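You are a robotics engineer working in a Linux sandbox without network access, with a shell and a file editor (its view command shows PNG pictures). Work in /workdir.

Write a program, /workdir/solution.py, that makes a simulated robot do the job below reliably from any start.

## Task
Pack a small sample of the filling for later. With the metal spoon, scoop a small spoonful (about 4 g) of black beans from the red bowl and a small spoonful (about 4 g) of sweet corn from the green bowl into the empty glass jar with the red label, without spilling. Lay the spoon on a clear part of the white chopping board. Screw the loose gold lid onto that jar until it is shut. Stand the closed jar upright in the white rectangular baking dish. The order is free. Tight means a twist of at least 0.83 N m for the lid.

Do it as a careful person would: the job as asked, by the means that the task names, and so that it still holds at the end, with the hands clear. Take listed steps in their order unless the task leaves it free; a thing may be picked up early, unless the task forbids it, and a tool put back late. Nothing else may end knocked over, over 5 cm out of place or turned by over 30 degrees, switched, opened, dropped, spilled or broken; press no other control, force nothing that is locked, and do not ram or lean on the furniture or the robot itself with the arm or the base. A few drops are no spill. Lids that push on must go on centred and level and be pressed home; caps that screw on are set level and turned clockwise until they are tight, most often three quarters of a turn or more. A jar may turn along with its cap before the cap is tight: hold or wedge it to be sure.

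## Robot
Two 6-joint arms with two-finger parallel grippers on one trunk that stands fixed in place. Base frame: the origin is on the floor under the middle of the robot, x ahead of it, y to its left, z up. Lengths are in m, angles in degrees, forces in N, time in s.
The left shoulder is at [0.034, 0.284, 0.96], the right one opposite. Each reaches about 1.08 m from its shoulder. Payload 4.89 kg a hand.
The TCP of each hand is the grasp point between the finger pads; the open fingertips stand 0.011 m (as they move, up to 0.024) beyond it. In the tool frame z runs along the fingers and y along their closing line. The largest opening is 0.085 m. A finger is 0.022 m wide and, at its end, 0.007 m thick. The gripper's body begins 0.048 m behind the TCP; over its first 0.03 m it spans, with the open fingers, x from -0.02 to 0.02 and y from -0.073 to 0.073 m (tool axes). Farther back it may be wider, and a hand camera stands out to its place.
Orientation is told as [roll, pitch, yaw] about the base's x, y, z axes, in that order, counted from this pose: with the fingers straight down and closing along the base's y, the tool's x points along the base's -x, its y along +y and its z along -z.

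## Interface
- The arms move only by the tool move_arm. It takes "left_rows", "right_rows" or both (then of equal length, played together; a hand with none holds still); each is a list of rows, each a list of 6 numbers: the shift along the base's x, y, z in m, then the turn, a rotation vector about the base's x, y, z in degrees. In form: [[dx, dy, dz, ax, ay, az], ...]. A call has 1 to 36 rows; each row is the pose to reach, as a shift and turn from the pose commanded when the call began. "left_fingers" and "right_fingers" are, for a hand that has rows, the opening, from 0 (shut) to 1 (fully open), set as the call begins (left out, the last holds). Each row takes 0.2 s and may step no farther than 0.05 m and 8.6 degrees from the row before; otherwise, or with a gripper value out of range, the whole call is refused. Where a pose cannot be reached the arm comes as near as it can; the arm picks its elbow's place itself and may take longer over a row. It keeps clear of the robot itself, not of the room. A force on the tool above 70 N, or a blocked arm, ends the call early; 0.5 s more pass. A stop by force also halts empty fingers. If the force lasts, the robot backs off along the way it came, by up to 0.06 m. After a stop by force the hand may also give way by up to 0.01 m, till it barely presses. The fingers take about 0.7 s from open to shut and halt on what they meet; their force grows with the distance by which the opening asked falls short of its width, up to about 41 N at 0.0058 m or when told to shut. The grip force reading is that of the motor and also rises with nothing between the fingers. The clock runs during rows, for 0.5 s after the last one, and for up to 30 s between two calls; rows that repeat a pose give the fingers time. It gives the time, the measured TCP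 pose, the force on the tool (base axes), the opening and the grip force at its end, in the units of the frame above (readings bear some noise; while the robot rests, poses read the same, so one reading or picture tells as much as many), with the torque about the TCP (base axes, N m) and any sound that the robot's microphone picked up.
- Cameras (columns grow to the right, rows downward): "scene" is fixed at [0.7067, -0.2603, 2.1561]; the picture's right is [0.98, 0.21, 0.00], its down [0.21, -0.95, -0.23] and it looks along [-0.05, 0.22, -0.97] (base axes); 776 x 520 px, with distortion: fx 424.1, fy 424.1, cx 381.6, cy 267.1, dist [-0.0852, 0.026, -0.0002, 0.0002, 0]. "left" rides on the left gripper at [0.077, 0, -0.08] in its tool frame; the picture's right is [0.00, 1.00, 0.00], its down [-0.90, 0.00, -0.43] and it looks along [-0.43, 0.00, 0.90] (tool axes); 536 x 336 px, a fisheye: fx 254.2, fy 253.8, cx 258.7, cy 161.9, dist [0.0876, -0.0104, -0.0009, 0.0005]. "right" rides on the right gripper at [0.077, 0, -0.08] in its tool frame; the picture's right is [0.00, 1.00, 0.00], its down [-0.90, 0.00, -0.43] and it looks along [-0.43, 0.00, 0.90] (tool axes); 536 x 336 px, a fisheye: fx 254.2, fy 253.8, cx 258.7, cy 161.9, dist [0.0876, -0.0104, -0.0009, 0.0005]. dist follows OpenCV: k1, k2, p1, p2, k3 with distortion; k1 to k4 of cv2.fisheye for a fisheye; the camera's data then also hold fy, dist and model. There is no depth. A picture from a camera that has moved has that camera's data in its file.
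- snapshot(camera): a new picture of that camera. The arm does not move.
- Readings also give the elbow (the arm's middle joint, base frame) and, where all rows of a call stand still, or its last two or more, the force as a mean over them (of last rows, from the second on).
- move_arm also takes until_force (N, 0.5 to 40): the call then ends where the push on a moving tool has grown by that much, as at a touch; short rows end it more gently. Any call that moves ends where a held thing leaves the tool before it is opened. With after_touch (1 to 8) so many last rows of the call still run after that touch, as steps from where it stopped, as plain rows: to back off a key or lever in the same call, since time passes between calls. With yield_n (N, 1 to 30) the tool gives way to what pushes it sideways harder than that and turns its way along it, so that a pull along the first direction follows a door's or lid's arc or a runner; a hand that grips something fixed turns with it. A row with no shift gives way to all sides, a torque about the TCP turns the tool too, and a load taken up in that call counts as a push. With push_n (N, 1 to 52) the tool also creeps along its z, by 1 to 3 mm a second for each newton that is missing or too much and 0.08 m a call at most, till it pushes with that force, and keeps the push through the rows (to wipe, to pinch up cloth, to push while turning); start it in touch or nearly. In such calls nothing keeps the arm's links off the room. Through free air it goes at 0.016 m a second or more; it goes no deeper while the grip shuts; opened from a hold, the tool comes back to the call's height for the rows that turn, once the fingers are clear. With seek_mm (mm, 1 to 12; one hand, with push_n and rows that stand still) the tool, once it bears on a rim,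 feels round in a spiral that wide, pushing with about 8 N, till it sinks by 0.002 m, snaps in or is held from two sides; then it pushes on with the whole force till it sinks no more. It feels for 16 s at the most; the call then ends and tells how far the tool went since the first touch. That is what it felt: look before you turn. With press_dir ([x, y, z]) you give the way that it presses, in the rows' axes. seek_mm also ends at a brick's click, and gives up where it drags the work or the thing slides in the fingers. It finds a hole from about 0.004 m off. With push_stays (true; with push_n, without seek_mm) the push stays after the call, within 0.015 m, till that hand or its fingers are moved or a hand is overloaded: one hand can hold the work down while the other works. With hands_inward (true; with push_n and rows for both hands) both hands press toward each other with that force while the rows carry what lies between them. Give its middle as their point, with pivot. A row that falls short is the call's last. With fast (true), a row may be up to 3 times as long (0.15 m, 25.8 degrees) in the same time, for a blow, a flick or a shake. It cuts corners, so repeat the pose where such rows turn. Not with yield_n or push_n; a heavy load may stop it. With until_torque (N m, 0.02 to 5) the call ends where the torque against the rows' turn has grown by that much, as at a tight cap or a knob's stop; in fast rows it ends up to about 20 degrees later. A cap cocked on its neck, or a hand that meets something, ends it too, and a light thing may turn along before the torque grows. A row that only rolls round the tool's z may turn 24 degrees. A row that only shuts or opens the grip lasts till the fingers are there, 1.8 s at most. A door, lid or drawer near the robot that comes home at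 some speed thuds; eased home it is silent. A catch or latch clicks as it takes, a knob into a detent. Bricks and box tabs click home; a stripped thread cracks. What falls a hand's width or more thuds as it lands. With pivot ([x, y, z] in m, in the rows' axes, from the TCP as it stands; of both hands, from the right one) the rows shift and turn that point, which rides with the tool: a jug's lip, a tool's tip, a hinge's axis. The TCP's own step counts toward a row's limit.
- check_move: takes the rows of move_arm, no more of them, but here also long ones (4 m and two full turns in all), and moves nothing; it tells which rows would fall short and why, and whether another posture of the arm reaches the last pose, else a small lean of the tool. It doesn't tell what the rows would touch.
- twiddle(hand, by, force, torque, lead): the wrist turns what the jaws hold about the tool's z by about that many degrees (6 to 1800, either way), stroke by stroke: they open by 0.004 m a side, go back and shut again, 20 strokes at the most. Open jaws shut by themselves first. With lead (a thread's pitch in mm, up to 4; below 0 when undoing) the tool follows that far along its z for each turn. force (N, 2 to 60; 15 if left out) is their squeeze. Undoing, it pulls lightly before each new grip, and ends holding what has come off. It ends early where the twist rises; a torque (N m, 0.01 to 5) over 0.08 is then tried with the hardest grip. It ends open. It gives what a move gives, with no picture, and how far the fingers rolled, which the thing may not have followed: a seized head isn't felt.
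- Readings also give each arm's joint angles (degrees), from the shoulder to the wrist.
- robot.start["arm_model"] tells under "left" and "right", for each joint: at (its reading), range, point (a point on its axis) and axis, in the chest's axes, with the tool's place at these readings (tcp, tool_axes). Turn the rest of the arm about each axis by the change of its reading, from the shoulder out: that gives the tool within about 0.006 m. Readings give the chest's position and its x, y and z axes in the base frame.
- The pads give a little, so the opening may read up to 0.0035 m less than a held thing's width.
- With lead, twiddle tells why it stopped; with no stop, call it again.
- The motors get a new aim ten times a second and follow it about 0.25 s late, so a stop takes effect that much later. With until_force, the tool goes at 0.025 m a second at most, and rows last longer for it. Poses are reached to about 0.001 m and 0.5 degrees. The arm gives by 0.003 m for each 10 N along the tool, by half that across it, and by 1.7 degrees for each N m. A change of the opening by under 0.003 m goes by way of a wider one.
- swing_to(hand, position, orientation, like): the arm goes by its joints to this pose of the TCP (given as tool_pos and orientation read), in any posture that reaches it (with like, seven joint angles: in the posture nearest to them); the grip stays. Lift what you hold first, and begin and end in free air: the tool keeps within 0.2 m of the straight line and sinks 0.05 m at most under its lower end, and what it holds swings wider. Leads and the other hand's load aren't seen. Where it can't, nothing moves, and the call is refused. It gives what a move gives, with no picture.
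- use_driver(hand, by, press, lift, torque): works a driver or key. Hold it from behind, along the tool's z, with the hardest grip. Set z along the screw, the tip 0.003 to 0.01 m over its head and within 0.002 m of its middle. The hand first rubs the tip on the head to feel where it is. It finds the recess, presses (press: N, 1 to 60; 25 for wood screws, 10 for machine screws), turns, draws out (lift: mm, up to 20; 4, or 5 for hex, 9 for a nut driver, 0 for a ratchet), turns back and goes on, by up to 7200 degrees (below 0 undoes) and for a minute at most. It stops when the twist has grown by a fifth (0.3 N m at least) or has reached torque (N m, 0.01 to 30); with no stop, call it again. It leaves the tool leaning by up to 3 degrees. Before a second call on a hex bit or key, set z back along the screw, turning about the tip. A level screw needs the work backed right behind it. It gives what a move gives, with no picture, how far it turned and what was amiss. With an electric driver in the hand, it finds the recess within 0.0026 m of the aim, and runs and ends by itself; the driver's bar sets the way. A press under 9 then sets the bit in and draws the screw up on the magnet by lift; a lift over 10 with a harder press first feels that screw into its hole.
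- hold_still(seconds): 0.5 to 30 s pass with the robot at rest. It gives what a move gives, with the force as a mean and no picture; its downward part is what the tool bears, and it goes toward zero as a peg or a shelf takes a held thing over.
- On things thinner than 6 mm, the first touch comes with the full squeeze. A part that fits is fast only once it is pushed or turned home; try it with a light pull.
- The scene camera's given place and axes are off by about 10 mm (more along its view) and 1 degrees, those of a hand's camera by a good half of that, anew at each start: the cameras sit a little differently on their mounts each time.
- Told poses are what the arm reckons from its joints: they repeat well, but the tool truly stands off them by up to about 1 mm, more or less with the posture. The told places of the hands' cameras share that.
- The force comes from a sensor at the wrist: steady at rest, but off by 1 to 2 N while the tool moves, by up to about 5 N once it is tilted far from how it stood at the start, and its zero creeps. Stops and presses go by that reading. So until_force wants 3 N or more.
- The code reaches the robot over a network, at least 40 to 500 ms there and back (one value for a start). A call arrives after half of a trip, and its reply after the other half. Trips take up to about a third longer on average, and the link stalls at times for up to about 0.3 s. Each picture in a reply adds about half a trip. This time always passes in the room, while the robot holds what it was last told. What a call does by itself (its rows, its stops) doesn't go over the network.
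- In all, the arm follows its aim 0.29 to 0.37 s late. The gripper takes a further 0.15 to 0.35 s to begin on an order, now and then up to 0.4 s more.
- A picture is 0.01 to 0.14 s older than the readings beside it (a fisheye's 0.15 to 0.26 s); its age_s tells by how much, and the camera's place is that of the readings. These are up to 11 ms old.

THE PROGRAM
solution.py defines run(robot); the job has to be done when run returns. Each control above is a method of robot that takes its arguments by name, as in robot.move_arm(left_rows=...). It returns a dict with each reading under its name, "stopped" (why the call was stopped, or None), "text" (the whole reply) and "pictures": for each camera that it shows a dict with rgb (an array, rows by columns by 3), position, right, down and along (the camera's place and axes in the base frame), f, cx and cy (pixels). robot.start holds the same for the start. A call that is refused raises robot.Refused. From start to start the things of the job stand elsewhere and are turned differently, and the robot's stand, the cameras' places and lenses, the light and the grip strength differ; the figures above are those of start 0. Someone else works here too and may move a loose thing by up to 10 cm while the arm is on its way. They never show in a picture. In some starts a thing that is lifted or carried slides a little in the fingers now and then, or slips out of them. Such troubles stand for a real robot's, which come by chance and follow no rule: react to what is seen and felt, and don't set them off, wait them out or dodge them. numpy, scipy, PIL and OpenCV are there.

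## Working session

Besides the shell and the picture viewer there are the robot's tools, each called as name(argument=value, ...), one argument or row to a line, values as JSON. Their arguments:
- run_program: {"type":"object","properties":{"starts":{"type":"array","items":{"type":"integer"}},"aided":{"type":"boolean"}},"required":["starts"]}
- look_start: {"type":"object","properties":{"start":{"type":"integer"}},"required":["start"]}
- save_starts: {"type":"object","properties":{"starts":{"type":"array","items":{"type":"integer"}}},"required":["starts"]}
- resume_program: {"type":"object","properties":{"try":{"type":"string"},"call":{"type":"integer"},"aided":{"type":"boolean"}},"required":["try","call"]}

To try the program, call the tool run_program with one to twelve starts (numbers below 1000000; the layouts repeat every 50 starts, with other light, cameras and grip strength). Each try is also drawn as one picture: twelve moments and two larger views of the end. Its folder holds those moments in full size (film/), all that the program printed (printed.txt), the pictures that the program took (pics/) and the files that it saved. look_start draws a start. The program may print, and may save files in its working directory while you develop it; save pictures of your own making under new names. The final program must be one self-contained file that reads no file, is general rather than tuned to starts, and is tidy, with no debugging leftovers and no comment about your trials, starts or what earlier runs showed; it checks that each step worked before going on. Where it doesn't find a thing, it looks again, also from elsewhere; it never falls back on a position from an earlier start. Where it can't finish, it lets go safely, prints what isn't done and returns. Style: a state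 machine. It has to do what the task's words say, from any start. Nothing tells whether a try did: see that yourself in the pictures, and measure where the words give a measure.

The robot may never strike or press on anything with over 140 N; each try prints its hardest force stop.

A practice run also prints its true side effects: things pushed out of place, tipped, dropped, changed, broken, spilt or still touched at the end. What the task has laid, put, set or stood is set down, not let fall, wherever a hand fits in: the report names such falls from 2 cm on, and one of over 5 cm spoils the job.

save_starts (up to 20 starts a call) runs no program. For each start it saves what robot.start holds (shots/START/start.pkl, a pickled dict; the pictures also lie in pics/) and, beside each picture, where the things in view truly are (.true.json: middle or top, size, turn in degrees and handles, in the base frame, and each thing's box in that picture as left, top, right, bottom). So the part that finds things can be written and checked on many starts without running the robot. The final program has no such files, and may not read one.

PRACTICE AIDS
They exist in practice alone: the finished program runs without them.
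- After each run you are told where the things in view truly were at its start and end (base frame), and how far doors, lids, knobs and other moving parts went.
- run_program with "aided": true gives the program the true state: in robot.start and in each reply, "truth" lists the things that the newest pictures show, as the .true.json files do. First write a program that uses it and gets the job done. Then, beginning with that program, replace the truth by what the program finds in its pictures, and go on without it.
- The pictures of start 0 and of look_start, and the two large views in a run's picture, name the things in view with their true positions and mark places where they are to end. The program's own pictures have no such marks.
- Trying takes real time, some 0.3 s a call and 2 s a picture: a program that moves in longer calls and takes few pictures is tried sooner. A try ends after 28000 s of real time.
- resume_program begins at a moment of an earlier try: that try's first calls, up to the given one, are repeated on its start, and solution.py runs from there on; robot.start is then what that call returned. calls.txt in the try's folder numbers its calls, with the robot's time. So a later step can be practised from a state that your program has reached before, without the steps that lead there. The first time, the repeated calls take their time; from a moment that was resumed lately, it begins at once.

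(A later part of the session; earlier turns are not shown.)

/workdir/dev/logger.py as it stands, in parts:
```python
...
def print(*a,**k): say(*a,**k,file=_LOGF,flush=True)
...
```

View /tmp/a.png

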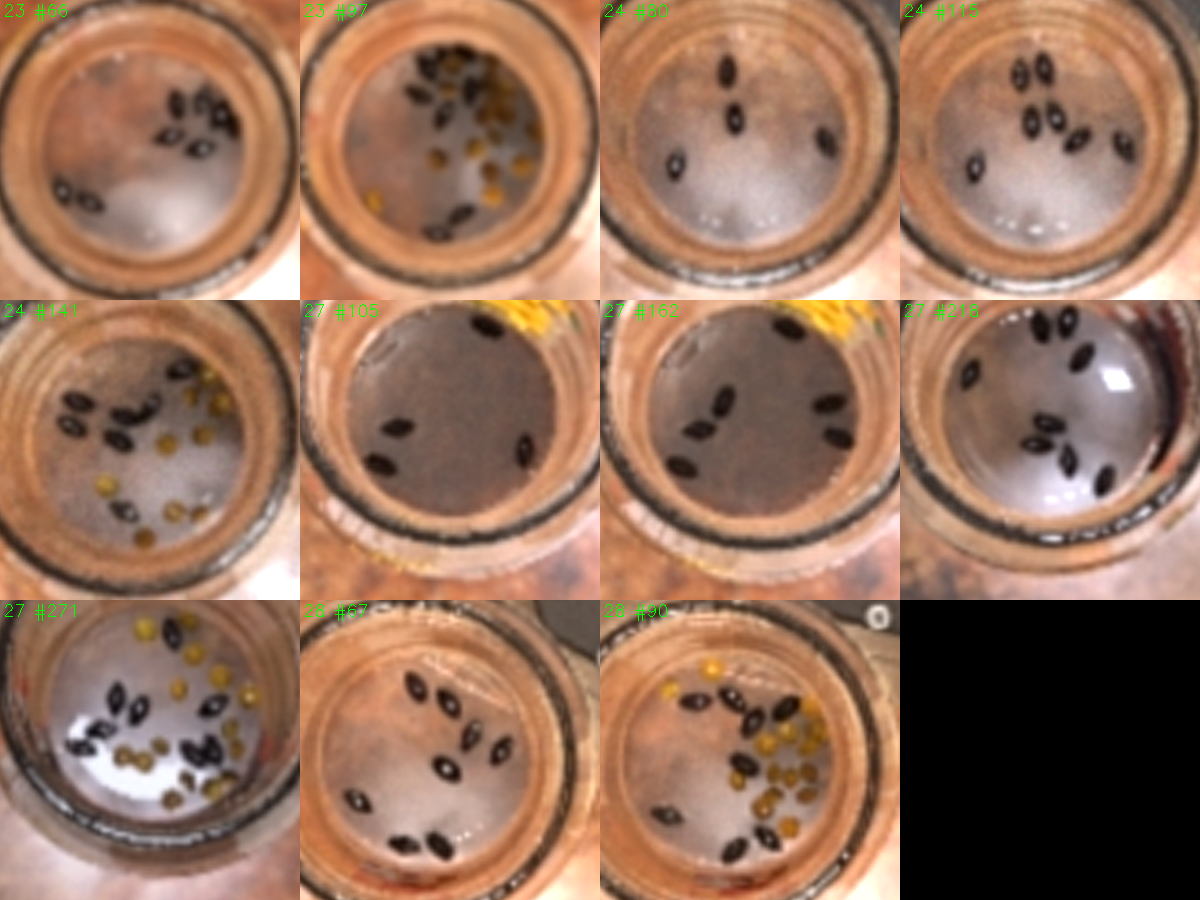

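```bash
cd /workdir; ls runs/042_start27 | head; grep -n "" runs/042_start27/calls.txt | sed -n 30,80p | cut -c1-220
```

```text
calls.txt
film
film.png
pics
printed.txt
solution.py
30:30 86.4 s move_arm
31:31 88.2 s move_arm
32:32 90.3 s move_arm
33:33 96.8 s move_arm
34:34 98.4 s move_arm
35:35 100.5 s move_arm
36:36 105.1 s move_arm
37:37 108.8 s move_arm
38:38 109.6 s snapshot
39:39 113.5 s move_arm
40:40 114.4 s snapshot
41:41 116.6 s move_arm
42:42 118.9 s move_arm
43:43 120.5 s move_arm
44:44 122.6 s move_arm
45:45 125.0 s move_arm
46:46 131.3 s move_arm
47:47 132.2 s snapshot
48:48 132.5 s snapshot
49:49 135.1 s move_arm
50:50 136.8 s move_arm
51:51 138.8 s move_arm
52:52 140.9 s move_arm
53:53 147.6 s move_arm
54:54 153.5 s move_arm
55:55 158.4 s move_arm
56:56 159.2 s snapshot
57:57 159.5 s snapshot
58:58 161.4 s check_move
59:59 168.5 s move_arm
60:60 169.2 s snapshot
61:61 169.6 s snapshot
62:62 171.4 s check_move
63:63 178.0 s move_arm
64:64 178.3 s check_move
65:65 185.8 s move_arm
66:66 186.6 s snapshot
67:67 186.9 s snapshot
68:68 188.8 s check_move
69:69 196.0 s move_arm
70:70 196.8 s snapshot
71:71 197.1 s snapshot
72:72 202.8 s move_arm
73:73 205.3 s move_arm
74:74 206.1 s snapshot
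75:75 206.4 s snapshot
76:76 208.5 s check_move
77:77 214.6 s move_arm
78:78 218.1 s move_arm
79:79 218.9 s snapshot
80:80 219.2 s snapshot
```

View /workdir/runs/042_start27/film.png

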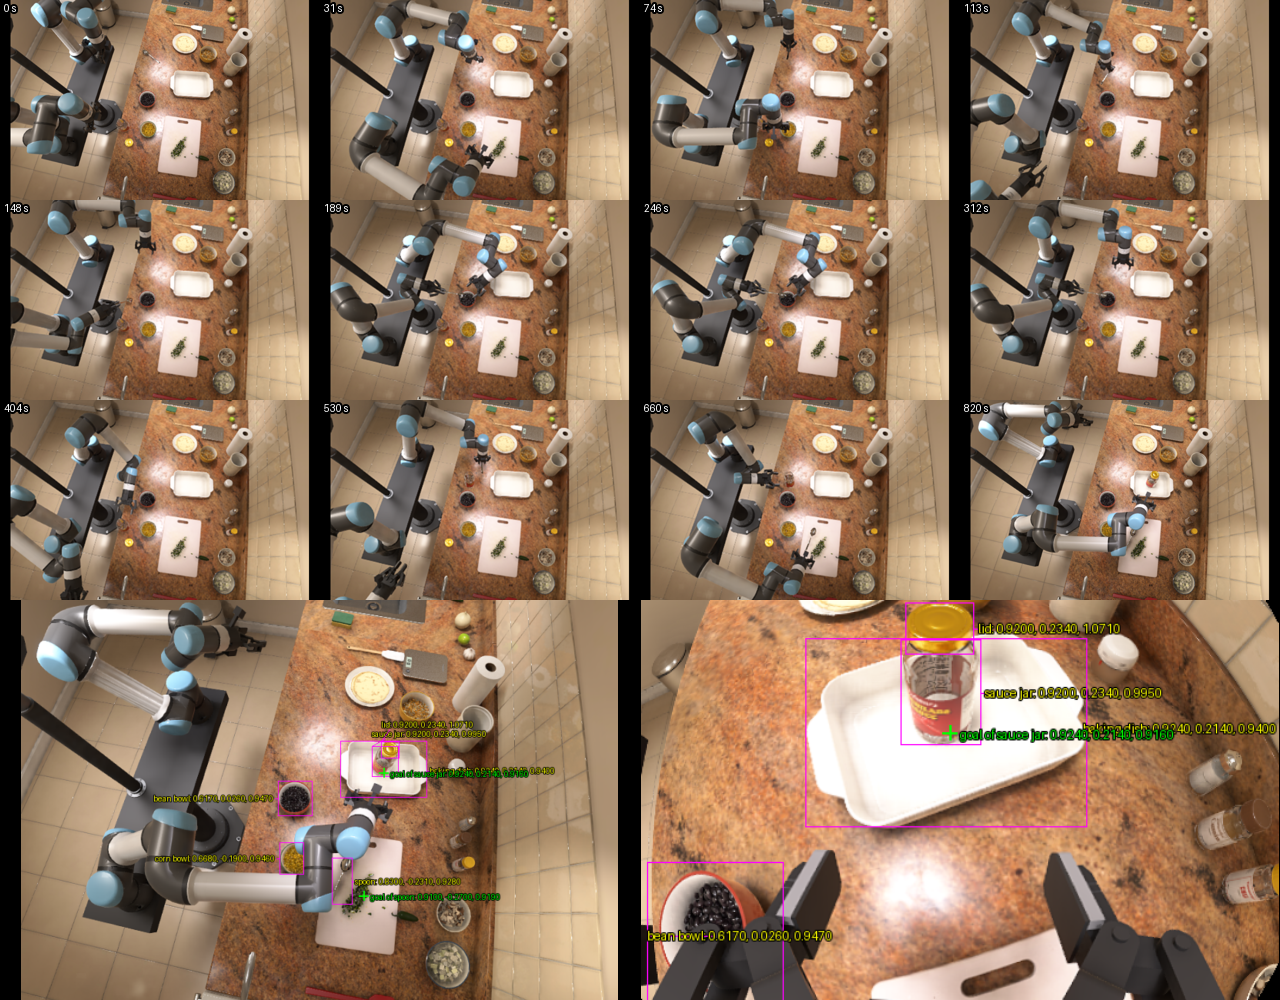

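```bash
cd /workdir; cp -r dev/parts dev/parts_042; cp solution.py dev/final_042.py; grep -c "log.pkl" solution.py
```

```text
0
```

run_program(
  starts=[30,31,32,33,34,35,36,37,38,39],
)

```text
start 30: the program ran to its end; ended at 660 s after 245 calls; force stops 0; side effects: none; picture: runs/043_start30/film.png
truly, at the start (base frame, m): spoon middle [0.674, 0.341, 0.919], turned 127.0 degrees; bean bowl middle [0.548, 0.137, 0.947], turned -173.0 degrees; sauce jar middle [0.682, 0.041, 0.989], turned -154.0 degrees; corn bowl middle [0.563, -0.135, 0.946], turned 82.0 degrees; chopping board top [0.91, -0.27, 0.919], turned -88.0 degrees; dish top [0.978, 0.241, 0.916], turned 177.0 degrees; lid middle [0.55, -0.3, 0.917], turned -90.0 degrees
truly, at the end (base frame, m): spoon middle [0.857, -0.211, 0.928], turned 62.0 degrees; bean bowl middle [0.548, 0.137, 0.947], turned -173.0 degrees; sauce jar middle [0.979, 0.26, 0.995], turned -107.0 degrees; corn bowl middle [0.563, -0.135, 0.946], turned 82.0 degrees; chopping board top [0.91, -0.27, 0.919], turned -88.0 degrees; dish top [0.978, 0.241, 0.916], turned 177.0 degrees
truly, parts that move: dial turns from 0 (shut) to 355 (open) degrees: 0 at the start, 0 to 0 on the way, 0 at the end

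start 31: the program ran to its end; ended at 414 s after 158 calls; force stops 0; side effects: none; picture: runs/043_start31/film.png
truly, at the start (base frame, m): spoon middle [0.613, 0.469, 0.919], turned -119.0 degrees; bean bowl middle [0.561, 0.191, 0.947], turned 149.0 degrees; sauce jar middle [0.633, -0.117, 0.989], turned 88.0 degrees; corn bowl middle [0.667, -0.276, 0.946], turned -109.0 degrees; chopping board top [0.91, -0.27, 0.919], turned -88.0 degrees; dish top [0.959, 0.198, 0.916], turned -127.0 degrees; lid middle [0.55, -0.3, 0.917], turned -90.0 degrees
truly, at the end (base frame, m): spoon middle [0.83, -0.242, 0.928], turned 77.0 degrees; bean bowl middle [0.561, 0.191, 0.947], turned 149.0 degrees; sauce jar middle [0.945, 0.209, 0.995], turned 84.0 degrees; corn bowl middle [0.667, -0.276, 0.946], turned -109.0 degrees; chopping board top [0.91, -0.27, 0.919], turned -88.0 degrees; lid middle [0.945, 0.209, 1.07], turned 86.0 degrees; baking dish middle [0.959, 0.198, 0.94], turned -127.0 degrees; jalapeno piece middle [0.937, -0.19, 0.923], turned -90.0 degrees; chopping board middle [0.91, -0.25, 0.914], turned -88.0 degrees; jalapeno piece middle [0.927, -0.266, 0.927], turned -91.0 degrees; jalapeno piece middle [0.946, -0.256, 0.922], turned -90.0 degrees; jalapeno piece middle [0.937, -0.259, 0.922], turned -88.0 degrees; jalapeno piece middle [0.912, -0.271, 0.928], turned -99.0 degrees; jalapeno piece middle [0.929, -0.269, 0.923], turned -96.0 degrees; jalapeno piece middle [0.918, -0.278, 0.927], turned -95.0 degrees; jalapeno piece middle [0.913, -0.285, 0.928], turned -66.0 degrees
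truly, parts that move: kitchen scale tare button slides from 0 (shut) to 2 (open) mm: -0 at the start, -0 to -0 on the way, -0 at the end; top drawer unit drawer slides from 0 (shut) to 475 (open) mm: 0 at the start, 0 to 0 on the way, 0 at the end; dial turns from 0 (shut) to 355 (open) degrees: 0 at the start, 0 to 0 on the way, 0 at the end
pick_spoon: the spoon or something else is under a finger

start 32: the program ran to its end; ended at 510 s after 183 calls; force stops 0; side effects: none; picture: runs/043_start32/film.png
truly, at the start (base frame, m): spoon middle [0.456, 0.347, 0.919], turned -112.0 degrees; bean bowl middle [0.564, 0.149, 0.947], turned -138.0 degrees; sauce jar middle [0.456, -0.006, 0.989], turned 134.0 degrees; corn bowl middle [0.621, -0.174, 0.946], turned 69.0 degrees; chopping board top [0.86, -0.27, 0.919], turned -88.0 degrees; dish top [0.885, 0.184, 0.916], turned 30.0 degrees; lid middle [0.5, -0.3, 0.917], turned -90.0 degrees
truly, at the end (base frame, m): spoon middle [0.782, -0.236, 0.928], turned 77.0 degrees; bean bowl middle [0.564, 0.149, 0.947], turned -138.0 degrees; sauce jar middle [0.874, 0.202, 0.995], turned 98.0 degrees; corn bowl middle [0.621, -0.174, 0.946], turned 69.0 degrees; chopping board top [0.86, -0.27, 0.919], turned -88.0 degrees; dish top [0.885, 0.184, 0.916], turned 30.0 degrees; lid middle [0.874, 0.202, 1.071], turned 53.0 degrees; jalapeno piece middle [0.887, -0.19, 0.923], turned -90.0 degrees; baking dish middle [0.885, 0.184, 0.94], turned 30.0 degrees; chopping board middle [0.86, -0.25, 0.914], turned -88.0 degrees; lid middle [1.185, -0.015, 1.004], turned -102.0 degrees; cumin jar middle [1.185, -0.015, 0.96], turned -102.0 degrees; lid middle [1.2, -0.1, 1.004], turned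 -85.0 degrees; whole jalapeno middle [1.024, -0.309, 0.922], turned -92.0 degrees; chilli jar middle [1.2, -0.1, 0.96], turned -85.0 degrees; salt shaker middle [1.215, 0.06, 0.954], turned -90.0 degrees
truly, parts that move: kitchen scale tare button slides from 0 (shut) to 2 (open) mm: -0 at the start, -0 to -0 on the way, -0 at the end; top drawer unit drawer slides from 0 (shut) to 475 (open) mm: 0 at the start, 0 to 0 on the way, 0 at the end; second drawer unit drawer slides from 0 (shut) to 475 (open) mm: 0 at the start, 0 to 0 on the way, 0 at the end; dial turns from 0 (shut) to 355 (open) degrees: 0 at the start, 0 to 0 on the way, 0 at the end
pass_spoon: the right hand has missed the spoon's handle

start 33: the program ran to its end; ended at 1278 s after 496 calls; force stops 0; side effects: none; picture: runs/043_start33/film.png
truly, at the start (base frame, m): spoon middle [0.67, 0.473, 0.919], turned 71.0 degrees; bean bowl middle [0.689, 0.2, 0.947], turned -15.0 degrees; sauce jar middle [0.607, -0.09, 0.989], turned 104.0 degrees; corn bowl middle [0.739, -0.213, 0.946], turned 171.0 degrees; chopping board top [0.96, -0.32, 0.919], turned -88.0 degrees; dish top [0.979, 0.1, 0.916], turned 27.0 degrees; lid middle [0.6, -0.35, 0.917], turned -90.0 degrees
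truly, at the end (base frame, m): spoon middle [0.903, -0.263, 0.928], turned 63.0 degrees; bean bowl middle [0.689, 0.2, 0.947], turned -15.0 degrees; sauce jar middle [0.972, 0.118, 0.995], turned 125.0 degrees; corn bowl middle [0.739, -0.213, 0.946], turned 171.0 degrees; chopping board top [0.96, -0.32, 0.919], turned -88.0 degrees; dish top [0.979, 0.1, 0.916], turned 27.0 degrees; lid middle [0.972, 0.118, 1.07], turned 41.0 degrees; jalapeno piece middle [0.987, -0.24, 0.923], turned -90.0 degrees; baking dish middle [0.979, 0.1, 0.94], turned 27.0 degrees; jalapeno piece middle [0.958, -0.281, 0.927], turned -87.0 degrees; jalapeno piece middle [0.974, -0.276, 0.929], turned -86.0 degrees; jalapeno piece middle [0.968, -0.273, 0.923], turned -90.0 degrees; jalapeno piece middle [0.977, -0.27, 0.922], turned -90.0 degrees; jalapeno piece middle [0.949, -0.291, 0.926], turned -68.0 degrees; jalapeno piece middle [0.966, -0.287, 0.925], turned -112.0 degrees; jalapeno piece middle [0.963, -0.296, 0.929], turned 175.0 degrees
truly, parts that move: right food cupboard door turns from 0 (shut) to 94 (open) degrees: 0 at the start, 0 to 0 on the way, 0 at the end; top drawer unit drawer slides from 0 (shut) to 475 (open) mm: 0 at the start, 0 to 0 on the way, 0 at the end; dial turns from 0 (shut) to 355 (open) degrees: 0 at the start, 0 to 0 on the way, 0 at the end
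pass_spoon: the right hand has missed the spoon's handle
pass_spoon: the right hand has missed the spoon's handle

start 34: the program ran to its end; ended at 568 s after 201 calls; force stops 0; side effects: none; picture: runs/043_start34/film.png
truly, at the start (base frame, m): spoon middle [0.518, 0.541, 0.919], turned 120.0 degrees; bean bowl middle [0.628, 0.2, 0.947], turned 176.0 degrees; sauce jar middle [0.559, 0.033, 0.989], turned -88.0 degrees; corn bowl middle [0.61, -0.121, 0.946], turned -4.0 degrees; chopping board top [0.91, -0.27, 0.919], turned -88.0 degrees; dish top [0.953, 0.204, 0.916], turned 154.0 degrees; lid middle [0.55, -0.3, 0.917], turned -90.0 degrees
truly, at the end (base frame, m): spoon middle [0.851, -0.213, 0.928], turned 62.0 degrees; bean bowl middle [0.628, 0.2, 0.947], turned 176.0 degrees; sauce jar middle [0.944, 0.186, 0.995], turned -45.0 degrees; corn bowl middle [0.61, -0.121, 0.946], turned -4.0 degrees; chopping board top [0.91, -0.27, 0.919], turned -88.0 degrees; lid middle [0.944, 0.186, 1.07], turned 133.0 degrees; jalapeno piece middle [0.937, -0.19, 0.923], turned -90.0 degrees; chopping board middle [0.91, -0.25, 0.914], turned -88.0 degrees; baking dish middle [0.953, 0.204, 0.94], turned 154.0 degrees; lid middle [1.235, -0.015, 1.004], turned -102.0 degrees; cumin jar middle [1.235, -0.015, 0.96], turned -102.0 degrees; whole jalapeno middle [1.074, -0.309, 0.922], turned -92.0 degrees; lid middle [1.25, -0.1, 1.004], turned -85.0 degrees; chilli jar middle [1.25, -0.1, 0.96], turned -85.0 degrees; salt shaker middle [1.265, 0.06, 0.954], turned -90.0 degrees; mushroom piece middle [1.223, -0.294, 0.937], turned -100.0 degrees
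truly, parts that move: top drawer unit drawer slides from 0 (shut) to 475 (open) mm: 0 at the start, 0 to 0 on the way, 0 at the end; kitchen scale tare button slides from 0 (shut) to 2 (open) mm: -0 at the start, -0 to -0 on the way, -0 at the end; second drawer unit drawer slides from 0 (shut) to 475 (open) mm: 0 at the start, 0 to 0 on the way, 0 at the end; dial turns from 0 (shut) to 355 (open) degrees: 0 at the start, 0 to 0 on the way, 0 at the end
pick_spoon: the spoon or something else is under a finger

start 35: the program ran to its end; ended at 506 s after 185 calls; force stops 0; side effects: none; picture: runs/043_start35/film.png
truly, at the start (base frame, m): spoon middle [0.529, 0.535, 0.919], turned -22.0 degrees; bean bowl middle [0.528, 0.263, 0.947], turned 97.0 degrees; sauce jar middle [0.491, 0.076, 0.989], turned -23.0 degrees; corn bowl middle [0.613, -0.107, 0.946], turned 100.0 degrees; chopping board top [0.86, -0.22, 0.919], turned -88.0 degrees; dish top [0.87, 0.237, 0.916], turned -1.0 degrees; lid middle [0.5, -0.25, 0.917], turned -90.0 degrees
truly, at the end (base frame, m): spoon middle [0.804, -0.163, 0.928], turned 62.0 degrees; bean bowl middle [0.528, 0.263, 0.947], turned 97.0 degrees; sauce jar middle [0.869, 0.259, 0.995], turned -95.0 degrees; corn bowl middle [0.613, -0.107, 0.946], turned 100.0 degrees; chopping board top [0.86, -0.22, 0.919], turned -88.0 degrees; dish top [0.87, 0.237, 0.916], turned -1.0 degrees; lid middle [0.869, 0.259, 1.07], turned 17.0 degrees; jalapeno piece middle [0.887, -0.14, 0.923], turned -90.0 degrees; baking dish middle [0.87, 0.237, 0.94], turned -1.0 degrees; jalapeno piece middle [0.872, -0.157, 0.922], turned -92.0 degrees; jalapeno piece middle [0.887, -0.159, 0.924], turned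 -90.0 degrees; jalapeno piece middle [0.85, -0.178, 0.928], turned -99.0 degrees; jalapeno piece middle [0.858, -0.171, 0.922], turned -89.0 degrees; jalapeno piece middle [0.874, -0.176, 0.929], turned -86.0 degrees; jalapeno piece middle [0.877, -0.17, 0.922], turned -90.0 degrees; jalapeno piece middle [0.868, -0.173, 0.923], turned -90.0 degrees
truly, parts that move: top drawer unit drawer slides from 0 (shut) to 475 (open) mm: 0 at the start, 0 to 0 on the way, 0 at the end; second drawer unit drawer slides from 0 (shut) to 475 (open) mm: 0 at the start, 0 to 0 on the way, 0 at the end; dial turns from 0 (shut) to 355 (open) degrees: 0 at the start, 0 to 0 on the way, 0 at the end
pick_spoon: the spoon or something else is under a finger

start 36: the program ran to its end; ended at 728 s after 249 calls; force stops 0; side effects: none; picture: runs/043_start36/film.png
truly, at the start (base frame, m): spoon middle [0.574, 0.405, 0.919], turned 23.0 degrees; bean bowl middle [0.685, 0.106, 0.947], turned -94.0 degrees; sauce jar middle [0.532, 0.064, 0.989], turned -178.0 degrees; corn bowl middle [0.604, -0.245, 0.946], turned 4.0 degrees; chopping board top [0.96, -0.32, 0.919], turned -88.0 degrees; dish top [1.006, 0.12, 0.916], turned 99.0 degrees; lid middle [0.6, -0.35, 0.917], turned -90.0 degrees
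truly, at the end (base frame, m): spoon middle [0.904, -0.262, 0.928], turned 63.0 degrees; bean bowl middle [0.685, 0.106, 0.947], turned -94.0 degrees; sauce jar middle [0.987, 0.119, 0.995], turned -174.0 degrees; corn bowl middle [0.604, -0.245, 0.946], turned 4.0 degrees; chopping board top [0.96, -0.32, 0.919], turned -88.0 degrees; lid middle [0.987, 0.119, 1.071], turned 158.0 degrees; baking dish middle [1.006, 0.12, 0.94], turned 99.0 degrees; jalapeno piece middle [0.987, -0.24, 0.923], turned -90.0 degrees; chopping board middle [0.96, -0.3, 0.914], turned -88.0 degrees; lid middle [1.285, -0.065, 1.004], turned -102.0 degrees; cumin jar middle [1.285, -0.065, 0.96], turned -102.0 degrees; lid middle [1.3, -0.15, 1.004], turned -85.0 degrees; whole jalapeno middle [1.124, -0.359, 0.922], turned -92.0 degrees; chilli jar middle [1.3, -0.15, 0.96], turned -85.0 degrees
truly, parts that move: top drawer unit drawer slides from 0 (shut) to 475 (open) mm: 0 at the start, 0 to 0 on the way, 0 at the end; kitchen scale tare button slides from 0 (shut) to 2 (open) mm: -0 at the start, -0 to -0 on the way, -0 at the end; dial turns from 0 (shut) to 355 (open) degrees: 0 at the start, 0 to 0 on the way, 0 at the end
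move_jar: no hand can carry the jar
move_jar: no hand can carry the jar

start 37: the program ran to its end; ended at 860 s after 359 calls; force stops 0; side effects: none; picture: runs/043_start37/film.png
truly, at the start (base frame, m): spoon middle [0.577, 0.512, 0.919], turned 6.0 degrees; bean bowl middle [0.526, 0.185, 0.947], turned 123.0 degrees; sauce jar middle [0.561, 0.016, 0.989], turned -159.0 degrees; corn bowl middle [0.67, -0.161, 0.946], turned -20.0 degrees; chopping board top [0.91, -0.27, 0.919], turned -88.0 degrees; dish top [0.899, 0.171, 0.916], turned -140.0 degrees; lid middle [0.55, -0.3, 0.917], turned -90.0 degrees
truly, at the end (base frame, m): spoon middle [0.832, -0.232, 0.928], turned 76.0 degrees; bean bowl middle [0.526, 0.185, 0.947], turned 123.0 degrees; sauce jar middle [0.886, 0.186, 0.995], turned 117.0 degrees; corn bowl middle [0.67, -0.161, 0.946], turned -20.0 degrees; chopping board top [0.91, -0.27, 0.919], turned -88.0 degrees; dish top [0.899, 0.171, 0.916], turned -140.0 degrees; lid middle [0.886, 0.186, 1.07], turned 6.0 degrees; jalapeno piece middle [0.937, -0.19, 0.923], turned -90.0 degrees; jalapeno piece middle [0.922, -0.206, 0.922], turned -92.0 degrees; baking dish middle [0.899, 0.171, 0.94], turned -140.0 degrees; jalapeno piece middle [0.9, -0.228, 0.928], turned -99.0 degrees; jalapeno piece middle [0.937, -0.208, 0.924], turned -90.0 degrees; jalapeno piece middle [0.908, -0.221, 0.922], turned -89.0 degrees; jalapeno piece middle [0.924, -0.226, 0.929], turned -86.0 degrees; jalapeno piece middle [0.908, -0.231, 0.927], turned -87.0 degrees; jalapeno piece middle [0.918, -0.223, 0.923], turned -90.0 degrees
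truly, parts that move: top drawer unit drawer slides from 0 (shut) to 475 (open) mm: 0 at the start, 0 to 0 on the way, 0 at the end; dial turns from 0 (shut) to 355 (open) degrees: 0 at the start, 0 to 0 on the way, 0 at the end
pass_spoon: the right hand has missed the spoon's handle
pass_spoon: the right hand has missed the spoon's handle
carry_jar: the jar has left the left hand

start 38: the program ran to its end; ended at 439 s after 158 calls; force stops 0; side effects: none; picture: runs/043_start38/film.png
truly, at the start (base frame, m): spoon middle [0.643, 0.412, 0.919], turned 99.0 degrees; bean bowl middle [0.558, 0.21, 0.947], turned -168.0 degrees; sauce jar middle [0.603, 0.061, 0.989], turned -109.0 degrees; corn bowl middle [0.57, -0.128, 0.946], turned -54.0 degrees; chopping board top [0.91, -0.22, 0.919], turned -88.0 degrees; dish top [0.98, 0.22, 0.916], turned 55.0 degrees; lid middle [0.55, -0.25, 0.917], turned -90.0 degrees
truly, at the end (base frame, m): spoon middle [0.918, -0.095, 0.928], turned 2.0 degrees; bean bowl middle [0.558, 0.21, 0.947], turned -168.0 degrees; sauce jar middle [0.961, 0.233, 0.995], turned -125.0 degrees; corn bowl middle [0.57, -0.128, 0.946], turned -54.0 degrees; chopping board top [0.91, -0.22, 0.919], turned -88.0 degrees; lid middle [0.961, 0.233, 1.071], turned 48.0 degrees; jalapeno piece middle [0.937, -0.14, 0.923], turned -90.0 degrees; baking dish middle [0.98, 0.22, 0.94], turned 55.0 degrees; jalapeno piece middle [0.937, -0.159, 0.924], turned -90.0 degrees; jalapeno piece middle [0.924, -0.176, 0.929], turned -86.0 degrees; jalapeno piece middle [0.927, -0.17, 0.922], turned -90.0 degrees; jalapeno piece middle [0.918, -0.173, 0.923], turned -90.0 degrees; jalapeno piece middle [0.929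, -0.194, 0.932], turned -86.0 degrees; jalapeno piece middle [0.926, -0.191, 0.927], turned -91.0 degrees; jalapeno piece middle [0.935, -0.202, 0.923], turned -87.0 degrees; jalapeno piece middle [0.929, -0.207, 0.926], turned -74.0 degrees
truly, parts that move: top drawer unit drawer slides from 0 (shut) to 475 (open) mm: 0 at the start, 0 to 0 on the way, 0 at the end; second drawer unit drawer slides from 0 (shut) to 475 (open) mm: 0 at the start, 0 to 0 on the way, 0 at the end; gas range front left knob turns from 0 (shut) to 160 (open) degrees: 0 at the start, 0 to 0 on the way, 0 at the end; dial turns from 0 (shut) to 355 (open) degrees: 0 at the start, 0 to 0 on the way, 0 at the end

start 39: the program ran to its end; ended at 580 s after 212 calls; force stops 0; side effects: none; picture: runs/043_start39/film.png
truly, at the start (base frame, m): spoon middle [0.619, 0.49, 0.919], turned -46.0 degrees; bean bowl middle [0.678, 0.205, 0.947], turned -93.0 degrees; sauce jar middle [0.712, 0.005, 0.989], turned 74.0 degrees; corn bowl middle [0.736, -0.126, 0.946], turned 89.0 degrees; chopping board top [0.96, -0.27, 0.919], turned -88.0 degrees; dish top [0.875, 0.285, 0.916], turned -90.0 degrees; lid middle [0.6, -0.3, 0.917], turned -90.0 degrees
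truly, at the end (base frame, m): spoon middle [0.882, -0.248, 0.928], turned 78.0 degrees; bean bowl middle [0.678, 0.205, 0.947], turned -93.0 degrees; sauce jar middle [0.854, 0.283, 0.995], turned 67.0 degrees; corn bowl middle [0.736, -0.126, 0.946], turned 89.0 degrees; chopping board top [0.96, -0.27, 0.919], turned -88.0 degrees; lid middle [0.854, 0.283, 1.07], turned 83.0 degrees; baking dish middle [0.875, 0.285, 0.94], turned -90.0 degrees; jalapeno piece middle [0.987, -0.19, 0.923], turned -90.0 degrees; jalapeno piece middle [0.978, -0.203, 0.921], turned -82.0 degrees; jalapeno piece middle [0.972, -0.206, 0.922], turned -92.0 degrees; jalapeno piece middle [0.95, -0.228, 0.928], turned -99.0 degrees; jalapeno piece middle [0.958, -0.221, 0.922], turned -89.0 degrees; jalapeno piece middle [0.987, -0.208, 0.924], turned -90.0 degrees; jalapeno piece middle [0.945, -0.231, 0.922], turned -94.0 degrees; jalapeno piece middle [0.952, -0.23, 0.922], turned -89.0 degrees; jalapeno piece middle [0.958, -0.231, 0.927], turned -87.0 degrees
truly, parts that move: top drawer unit drawer slides from 0 (shut) to 475 (open) mm: 0 at the start, 0 to 0 on the way, 0 at the end; dial turns from 0 (shut) to 355 (open) degrees: 0 at the start, 0 to 0 on the way, 0 at the end
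pick_spoon: the spoon is not squarely between the fingers
```

```bash
cd /workdir; cat dev/injar.py; python3 dev/injar.py runs/043_start3[0-4]; cp /tmp/a.png /tmp/j1.png; python3 dev/injar.py runs/043_start3[5-9]; cp /tmp/a.png /tmp/j2.png; for k in 0 1 2 3 4 5 6 7 8 9; do echo 3$k $(grep -c twiddle runs/043_start3$k/calls.txt) $(wc -l < runs/043_start3$k/printed.txt); done; ls runs/043_start30/film
```

```text
"""injar.py runs... : crops of the looks straight into the jar (works without a log)."""
import sys,glob,json,numpy as np,cv2
rows=[]
for d in sys.argv[1:]:
    ims=[]
    for f in sorted(glob.glob(d+'/pics/*_left.json')):
        c=json.load(open(f)); n=int(f.split('/')[-1][:3])
        if n<35 or c['along'][2]>-0.9 or not 1.185<c['position'][2]<1.23: continue
        A=np.array([c['right'],c['down'],c['along']])
        dl=A@np.array([0,0,-1.0])
        if abs(dl[0])>0.03 or not(0.03<abs(dl[1])<0.3): continue
        im=cv2.imread(f[:-4]+'png')
        x=np.cross(dl,[1,0,0]); x/=np.linalg.norm(x); y=np.cross(dl,x)
        g=np.linspace(-0.16,0.16,300); R=dl+g[None,:,None]*x+g[:,None,None]*y
        r=np.hypot(R[...,0],R[...,1])+1e-9; a=np.arctan2(r,R[...,2]); k=c['dist']
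        s=a*(1+k[0]*a**2+k[1]*a**4+k[2]*a**6+k[3]*a**8)/r
        o=cv2.remap(im,(R[...,0]*s*c['f']+c['cx']).astype(np.float32),(R[...,1]*s*c['fy']+c['cy']).astype(np.float32),cv2.INTER_CUBIC)
        o=np.clip(o.astype(float)*min(2.0,230/np.percentile(o,97)),0,255).astype(np.uint8)
        cv2.putText(o,'%s #%d'%(d.split('start')[1],n),(3,16),0,0.55,(0,255,0),1); ims.append(o)
    rows+=ims
n=4
while len(rows)%n: rows.append(np.zeros_like(rows[0]))
cv2.imwrite('/tmp/a.png',np.vstack([np.hstack(rows[i:i+n]) for i in range(0,len(rows),n)]))
30 1 0
31 1 1
32 1 1
33 1 2
34 1 1
35 1 1
36 1 2
37 1 3
38 1 0
39 1 1
00_0s.png
01_33s.png
02_74s.png
03_100s.png
04_140s.png
05_179s.png
06_212s.png
07_275s.png
08_350s.png
09_439s.png
10_544s.png
11_660s.png
```

View /tmp/j1.png

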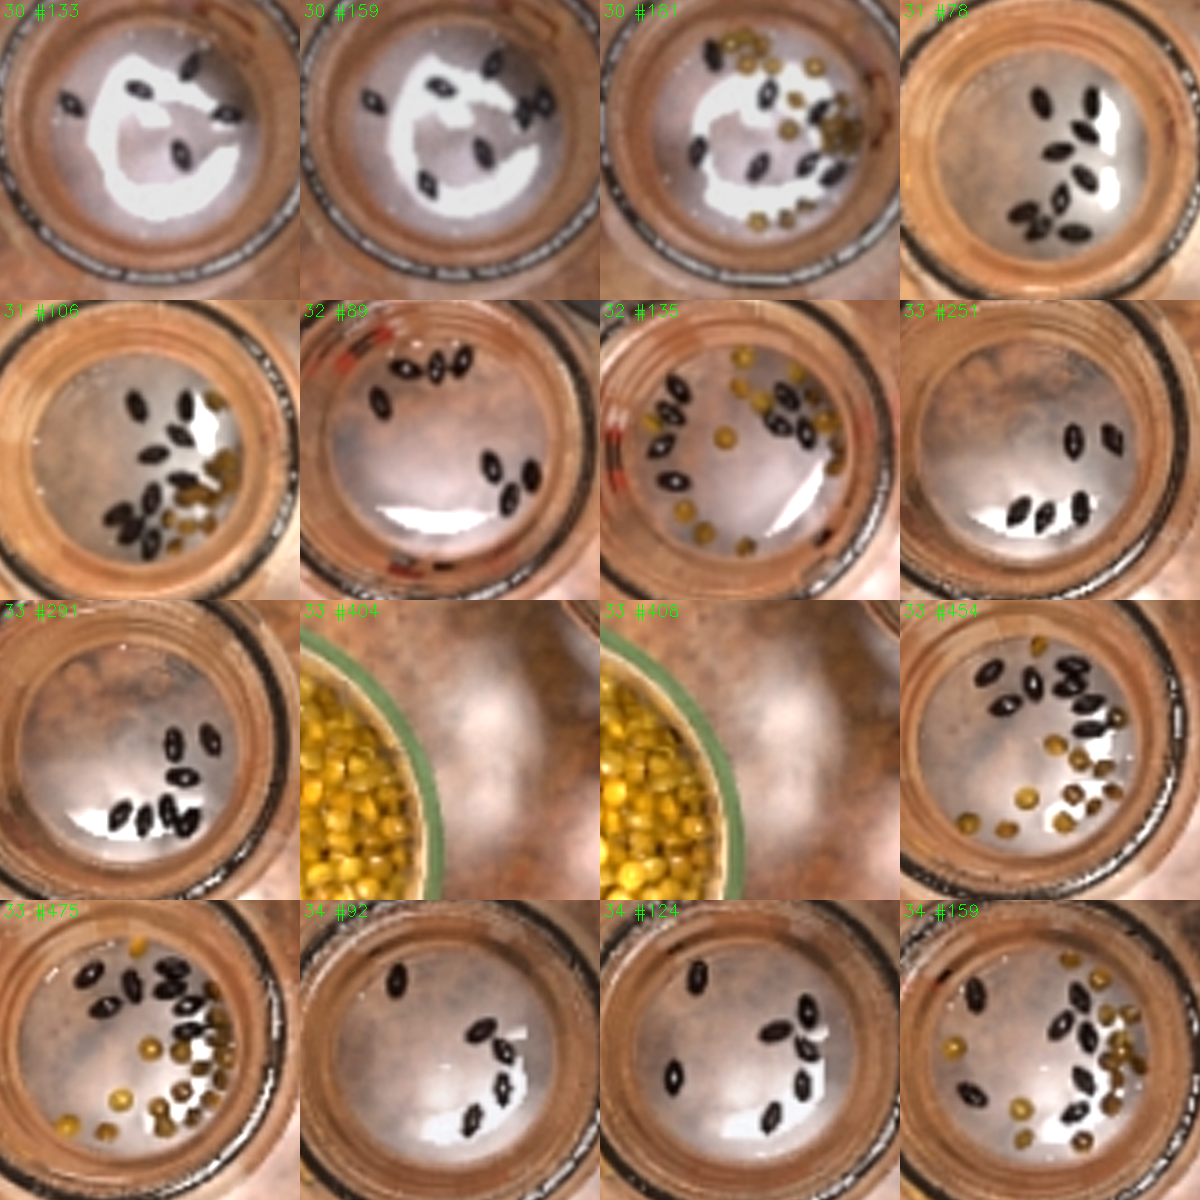

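View /tmp/j2.png

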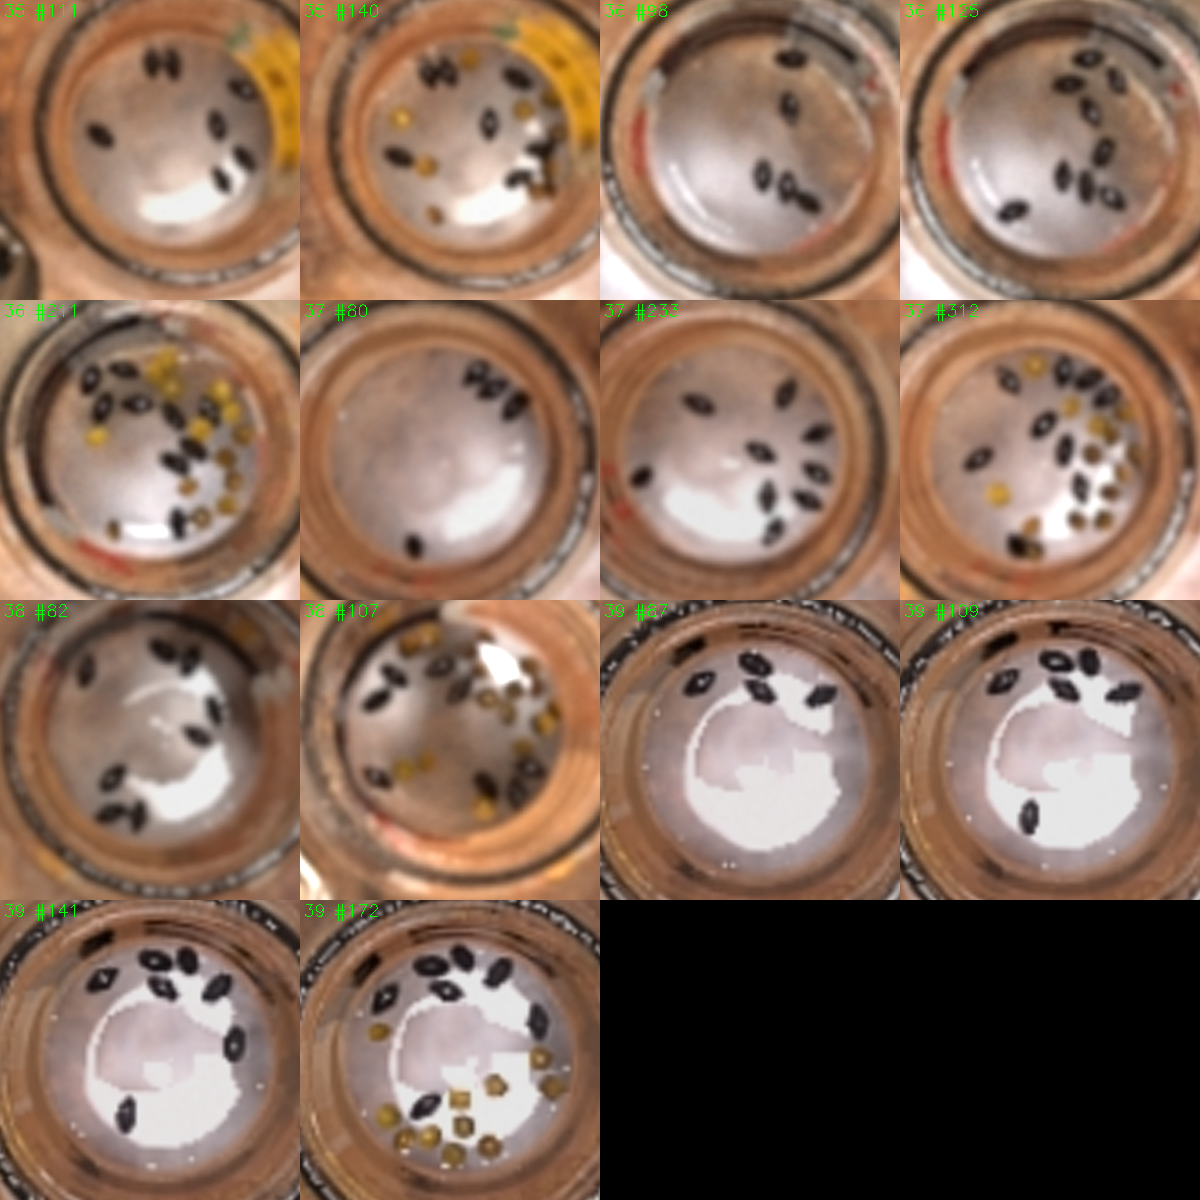

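```bash
cd /workdir; python3 - <<'EOF'
import cv2,numpy as np
ims=[]
for k in range(30,40):
    im=cv2.imread(f'runs/043_start{k}/film.png'); h=im.shape[0]
    o=cv2.resize(im[600:],(896,280),interpolation=cv2.INTER_AREA); cv2.putText(o,str(k),(3,22),0,0.8,(0,255,0),2); ims.append(o)
cv2.imwrite('/tmp/e.png',np.vstack([np.hstack(ims[i:i+2]) for i in range(0,10,2)]))
EOF
tail -8 runs/043_start30/calls.txt; ls runs/043_start30/pics | grep png | tail -4; grep -n twiddle runs/043_start37/calls.txt;  ls runs/043_start37/pics | grep png | tail -12
```

```text
238 636.9 s move_arm
239 640.9 s move_arm
240 642.4 s move_arm
241 644.6 s move_arm
242 649.6 s move_arm
243 654.4 s move_arm
244 655.3 s snapshot
245 659.7 s move_arm
260_left.png
262_left.png
278_right.png
286_left.png
309:309 754.9 s twiddle
330_left.png
332_left.png
336_right.png
361_left.png
364_left.png
366_left.png
377_left.png
379_left.png
383_left.png
385_left.png
398_right.png
404_left.png
```

View /tmp/e.png

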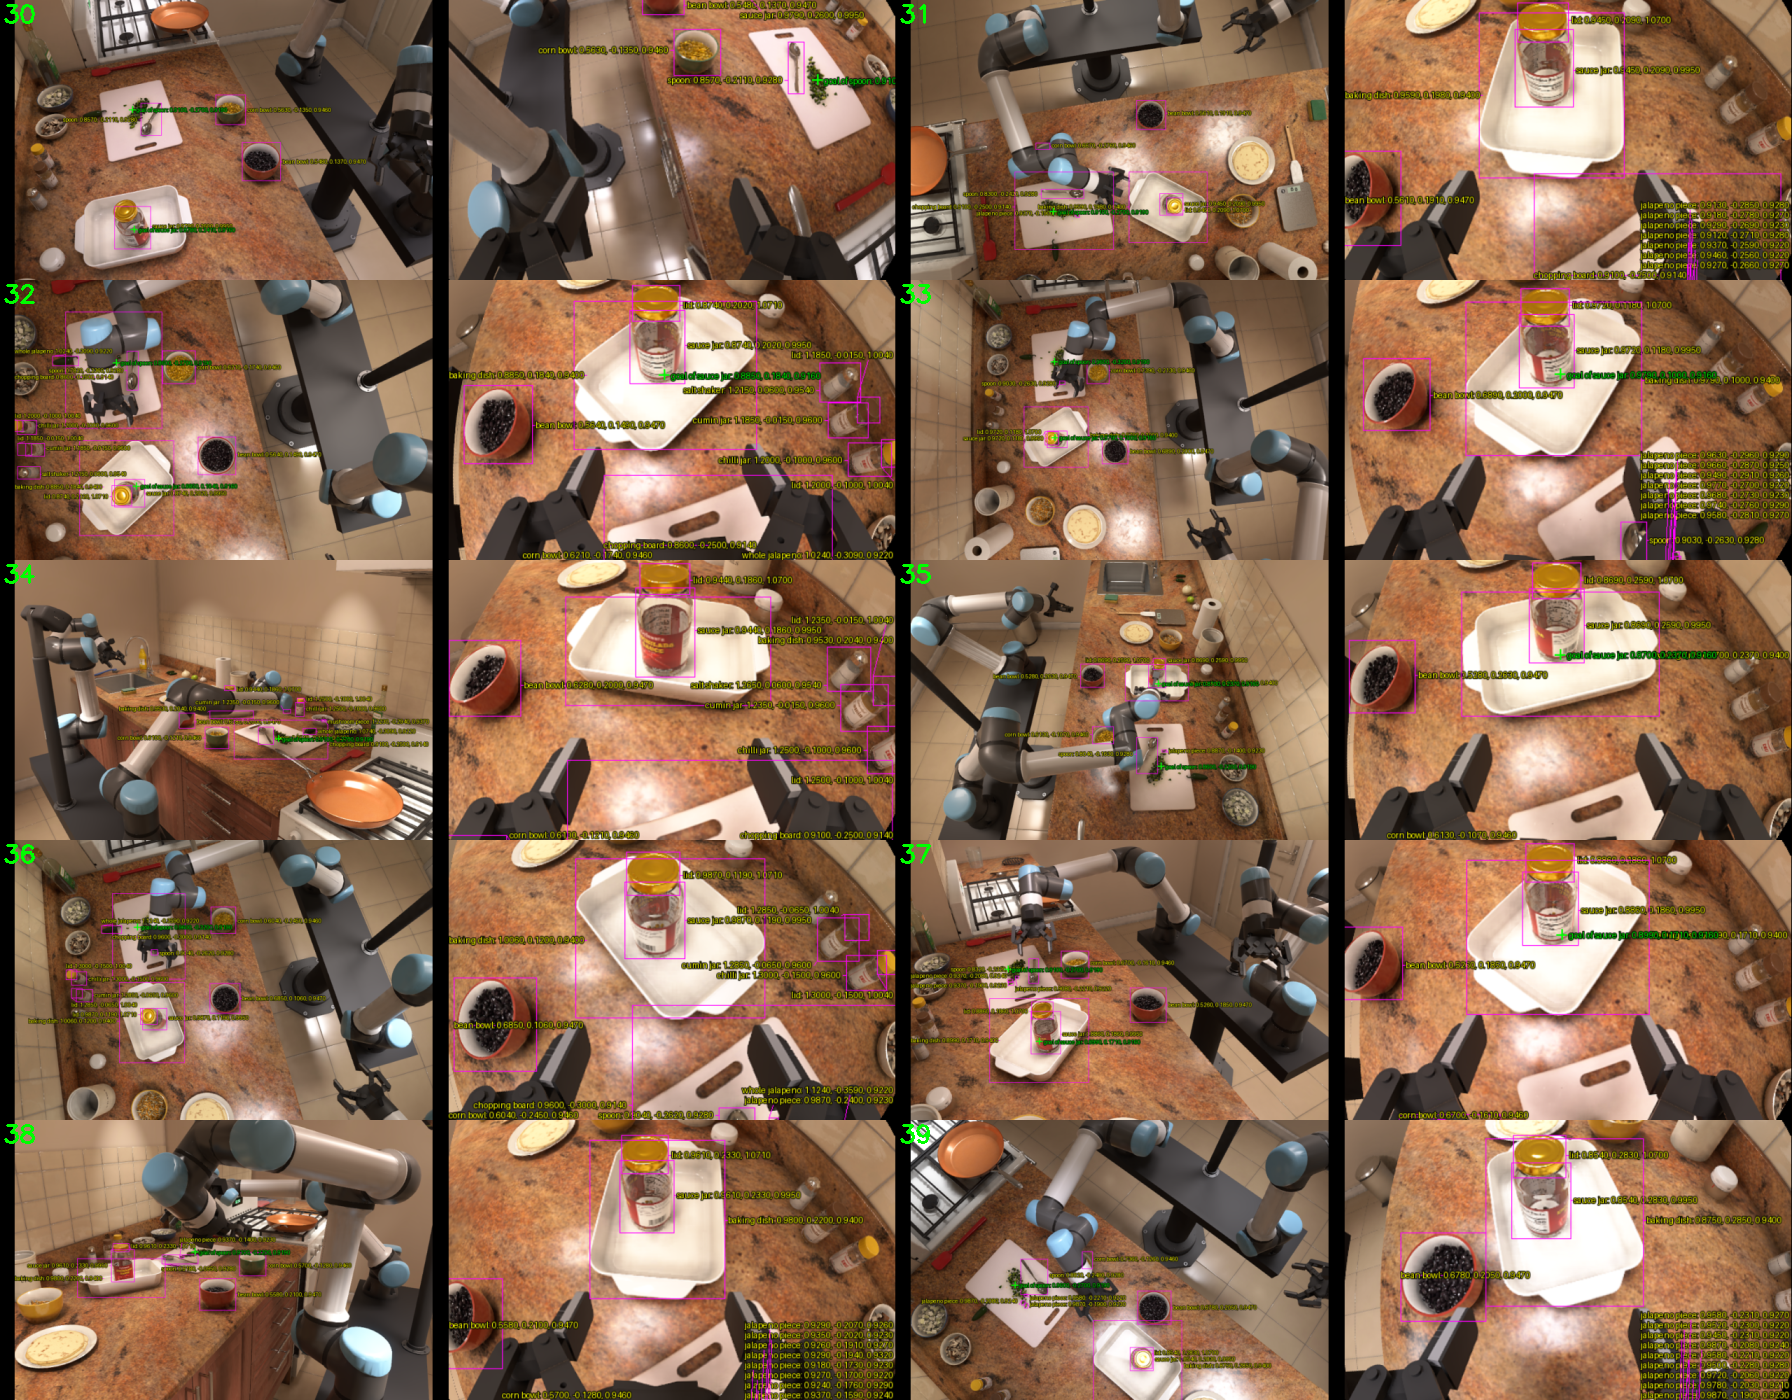

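```bash
cd /workdir; sed -n 309,345p runs/043_start37/calls.txt | tr '\n' ';'; echo; ls runs/043_start38/pics | grep png | tail -14 | tr '\n' ' '; python3 - <<'EOF'
import cv2,numpy as np,glob
fs=[f'runs/043_start37/pics/{n}.png' for n in ('332_left','336_right','361_left','364_left')]+['runs/043_start30/pics/286_left.png']
r=sorted(glob.glob('runs/043_start38/pics/*_right.png')); fs.append(r[-2]); print(r[-4:])
ims=[]
for f in fs:
    im=cv2.imread(f); cv2.putText(im,f.split('start')[1],(3,20),0,0.6,(0,255,0),2); ims.append(im)
cv2.imwrite('/tmp/e.png',np.vstack([np.hstack(ims[:3]),np.hstack(ims[3:])]))
EOF
```

```text
309 754.9 s twiddle;310 756.2 s move_arm;311 757.7 s move_arm;312 761.3 s move_arm;313 762.6 s move_arm;314 764.5 s move_arm;315 770.1 s move_arm;316 770.8 s snapshot;317 772.5 s move_arm;318 777.8 s move_arm;319 778.5 s snapshot;320 780.4 s move_arm;321 781.1 s snapshot;322 783.3 s move_arm;323 785.4 s move_arm;324 786.9 s move_arm;325 788.8 s move_arm;326 790.3 s move_arm;327 791.8 s move_arm;328 794.3 s move_arm;329 795.8 s move_arm;330 797.7 s move_arm;331 802.0 s move_arm;332 802.8 s snapshot;333 805.4 s move_arm;334 806.1 s snapshot;335 808.4 s move_arm;336 813.3 s move_arm;337 814.0 s snapshot;338 815.9 s move_arm;339 816.6 s snapshot;340 818.9 s move_arm;341 820.7 s move_arm;342 822.2 s move_arm;343 824.1 s move_arm;344 825.6 s move_arm;345 827.1 s move_arm;
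107_left.png 110_left.png 115_left.png 116_right.png 123_left.png 125_right.png 127_left.png 130_left.png 134_right.png 161_left.png 165_left.png 167_left.png 184_right.png 191_left.png ['runs/043_start38/pics/116_right.png', 'runs/043_start38/pics/125_right.png', 'runs/043_start38/pics/134_right.png', 'runs/043_start38/pics/184_right.png']
```

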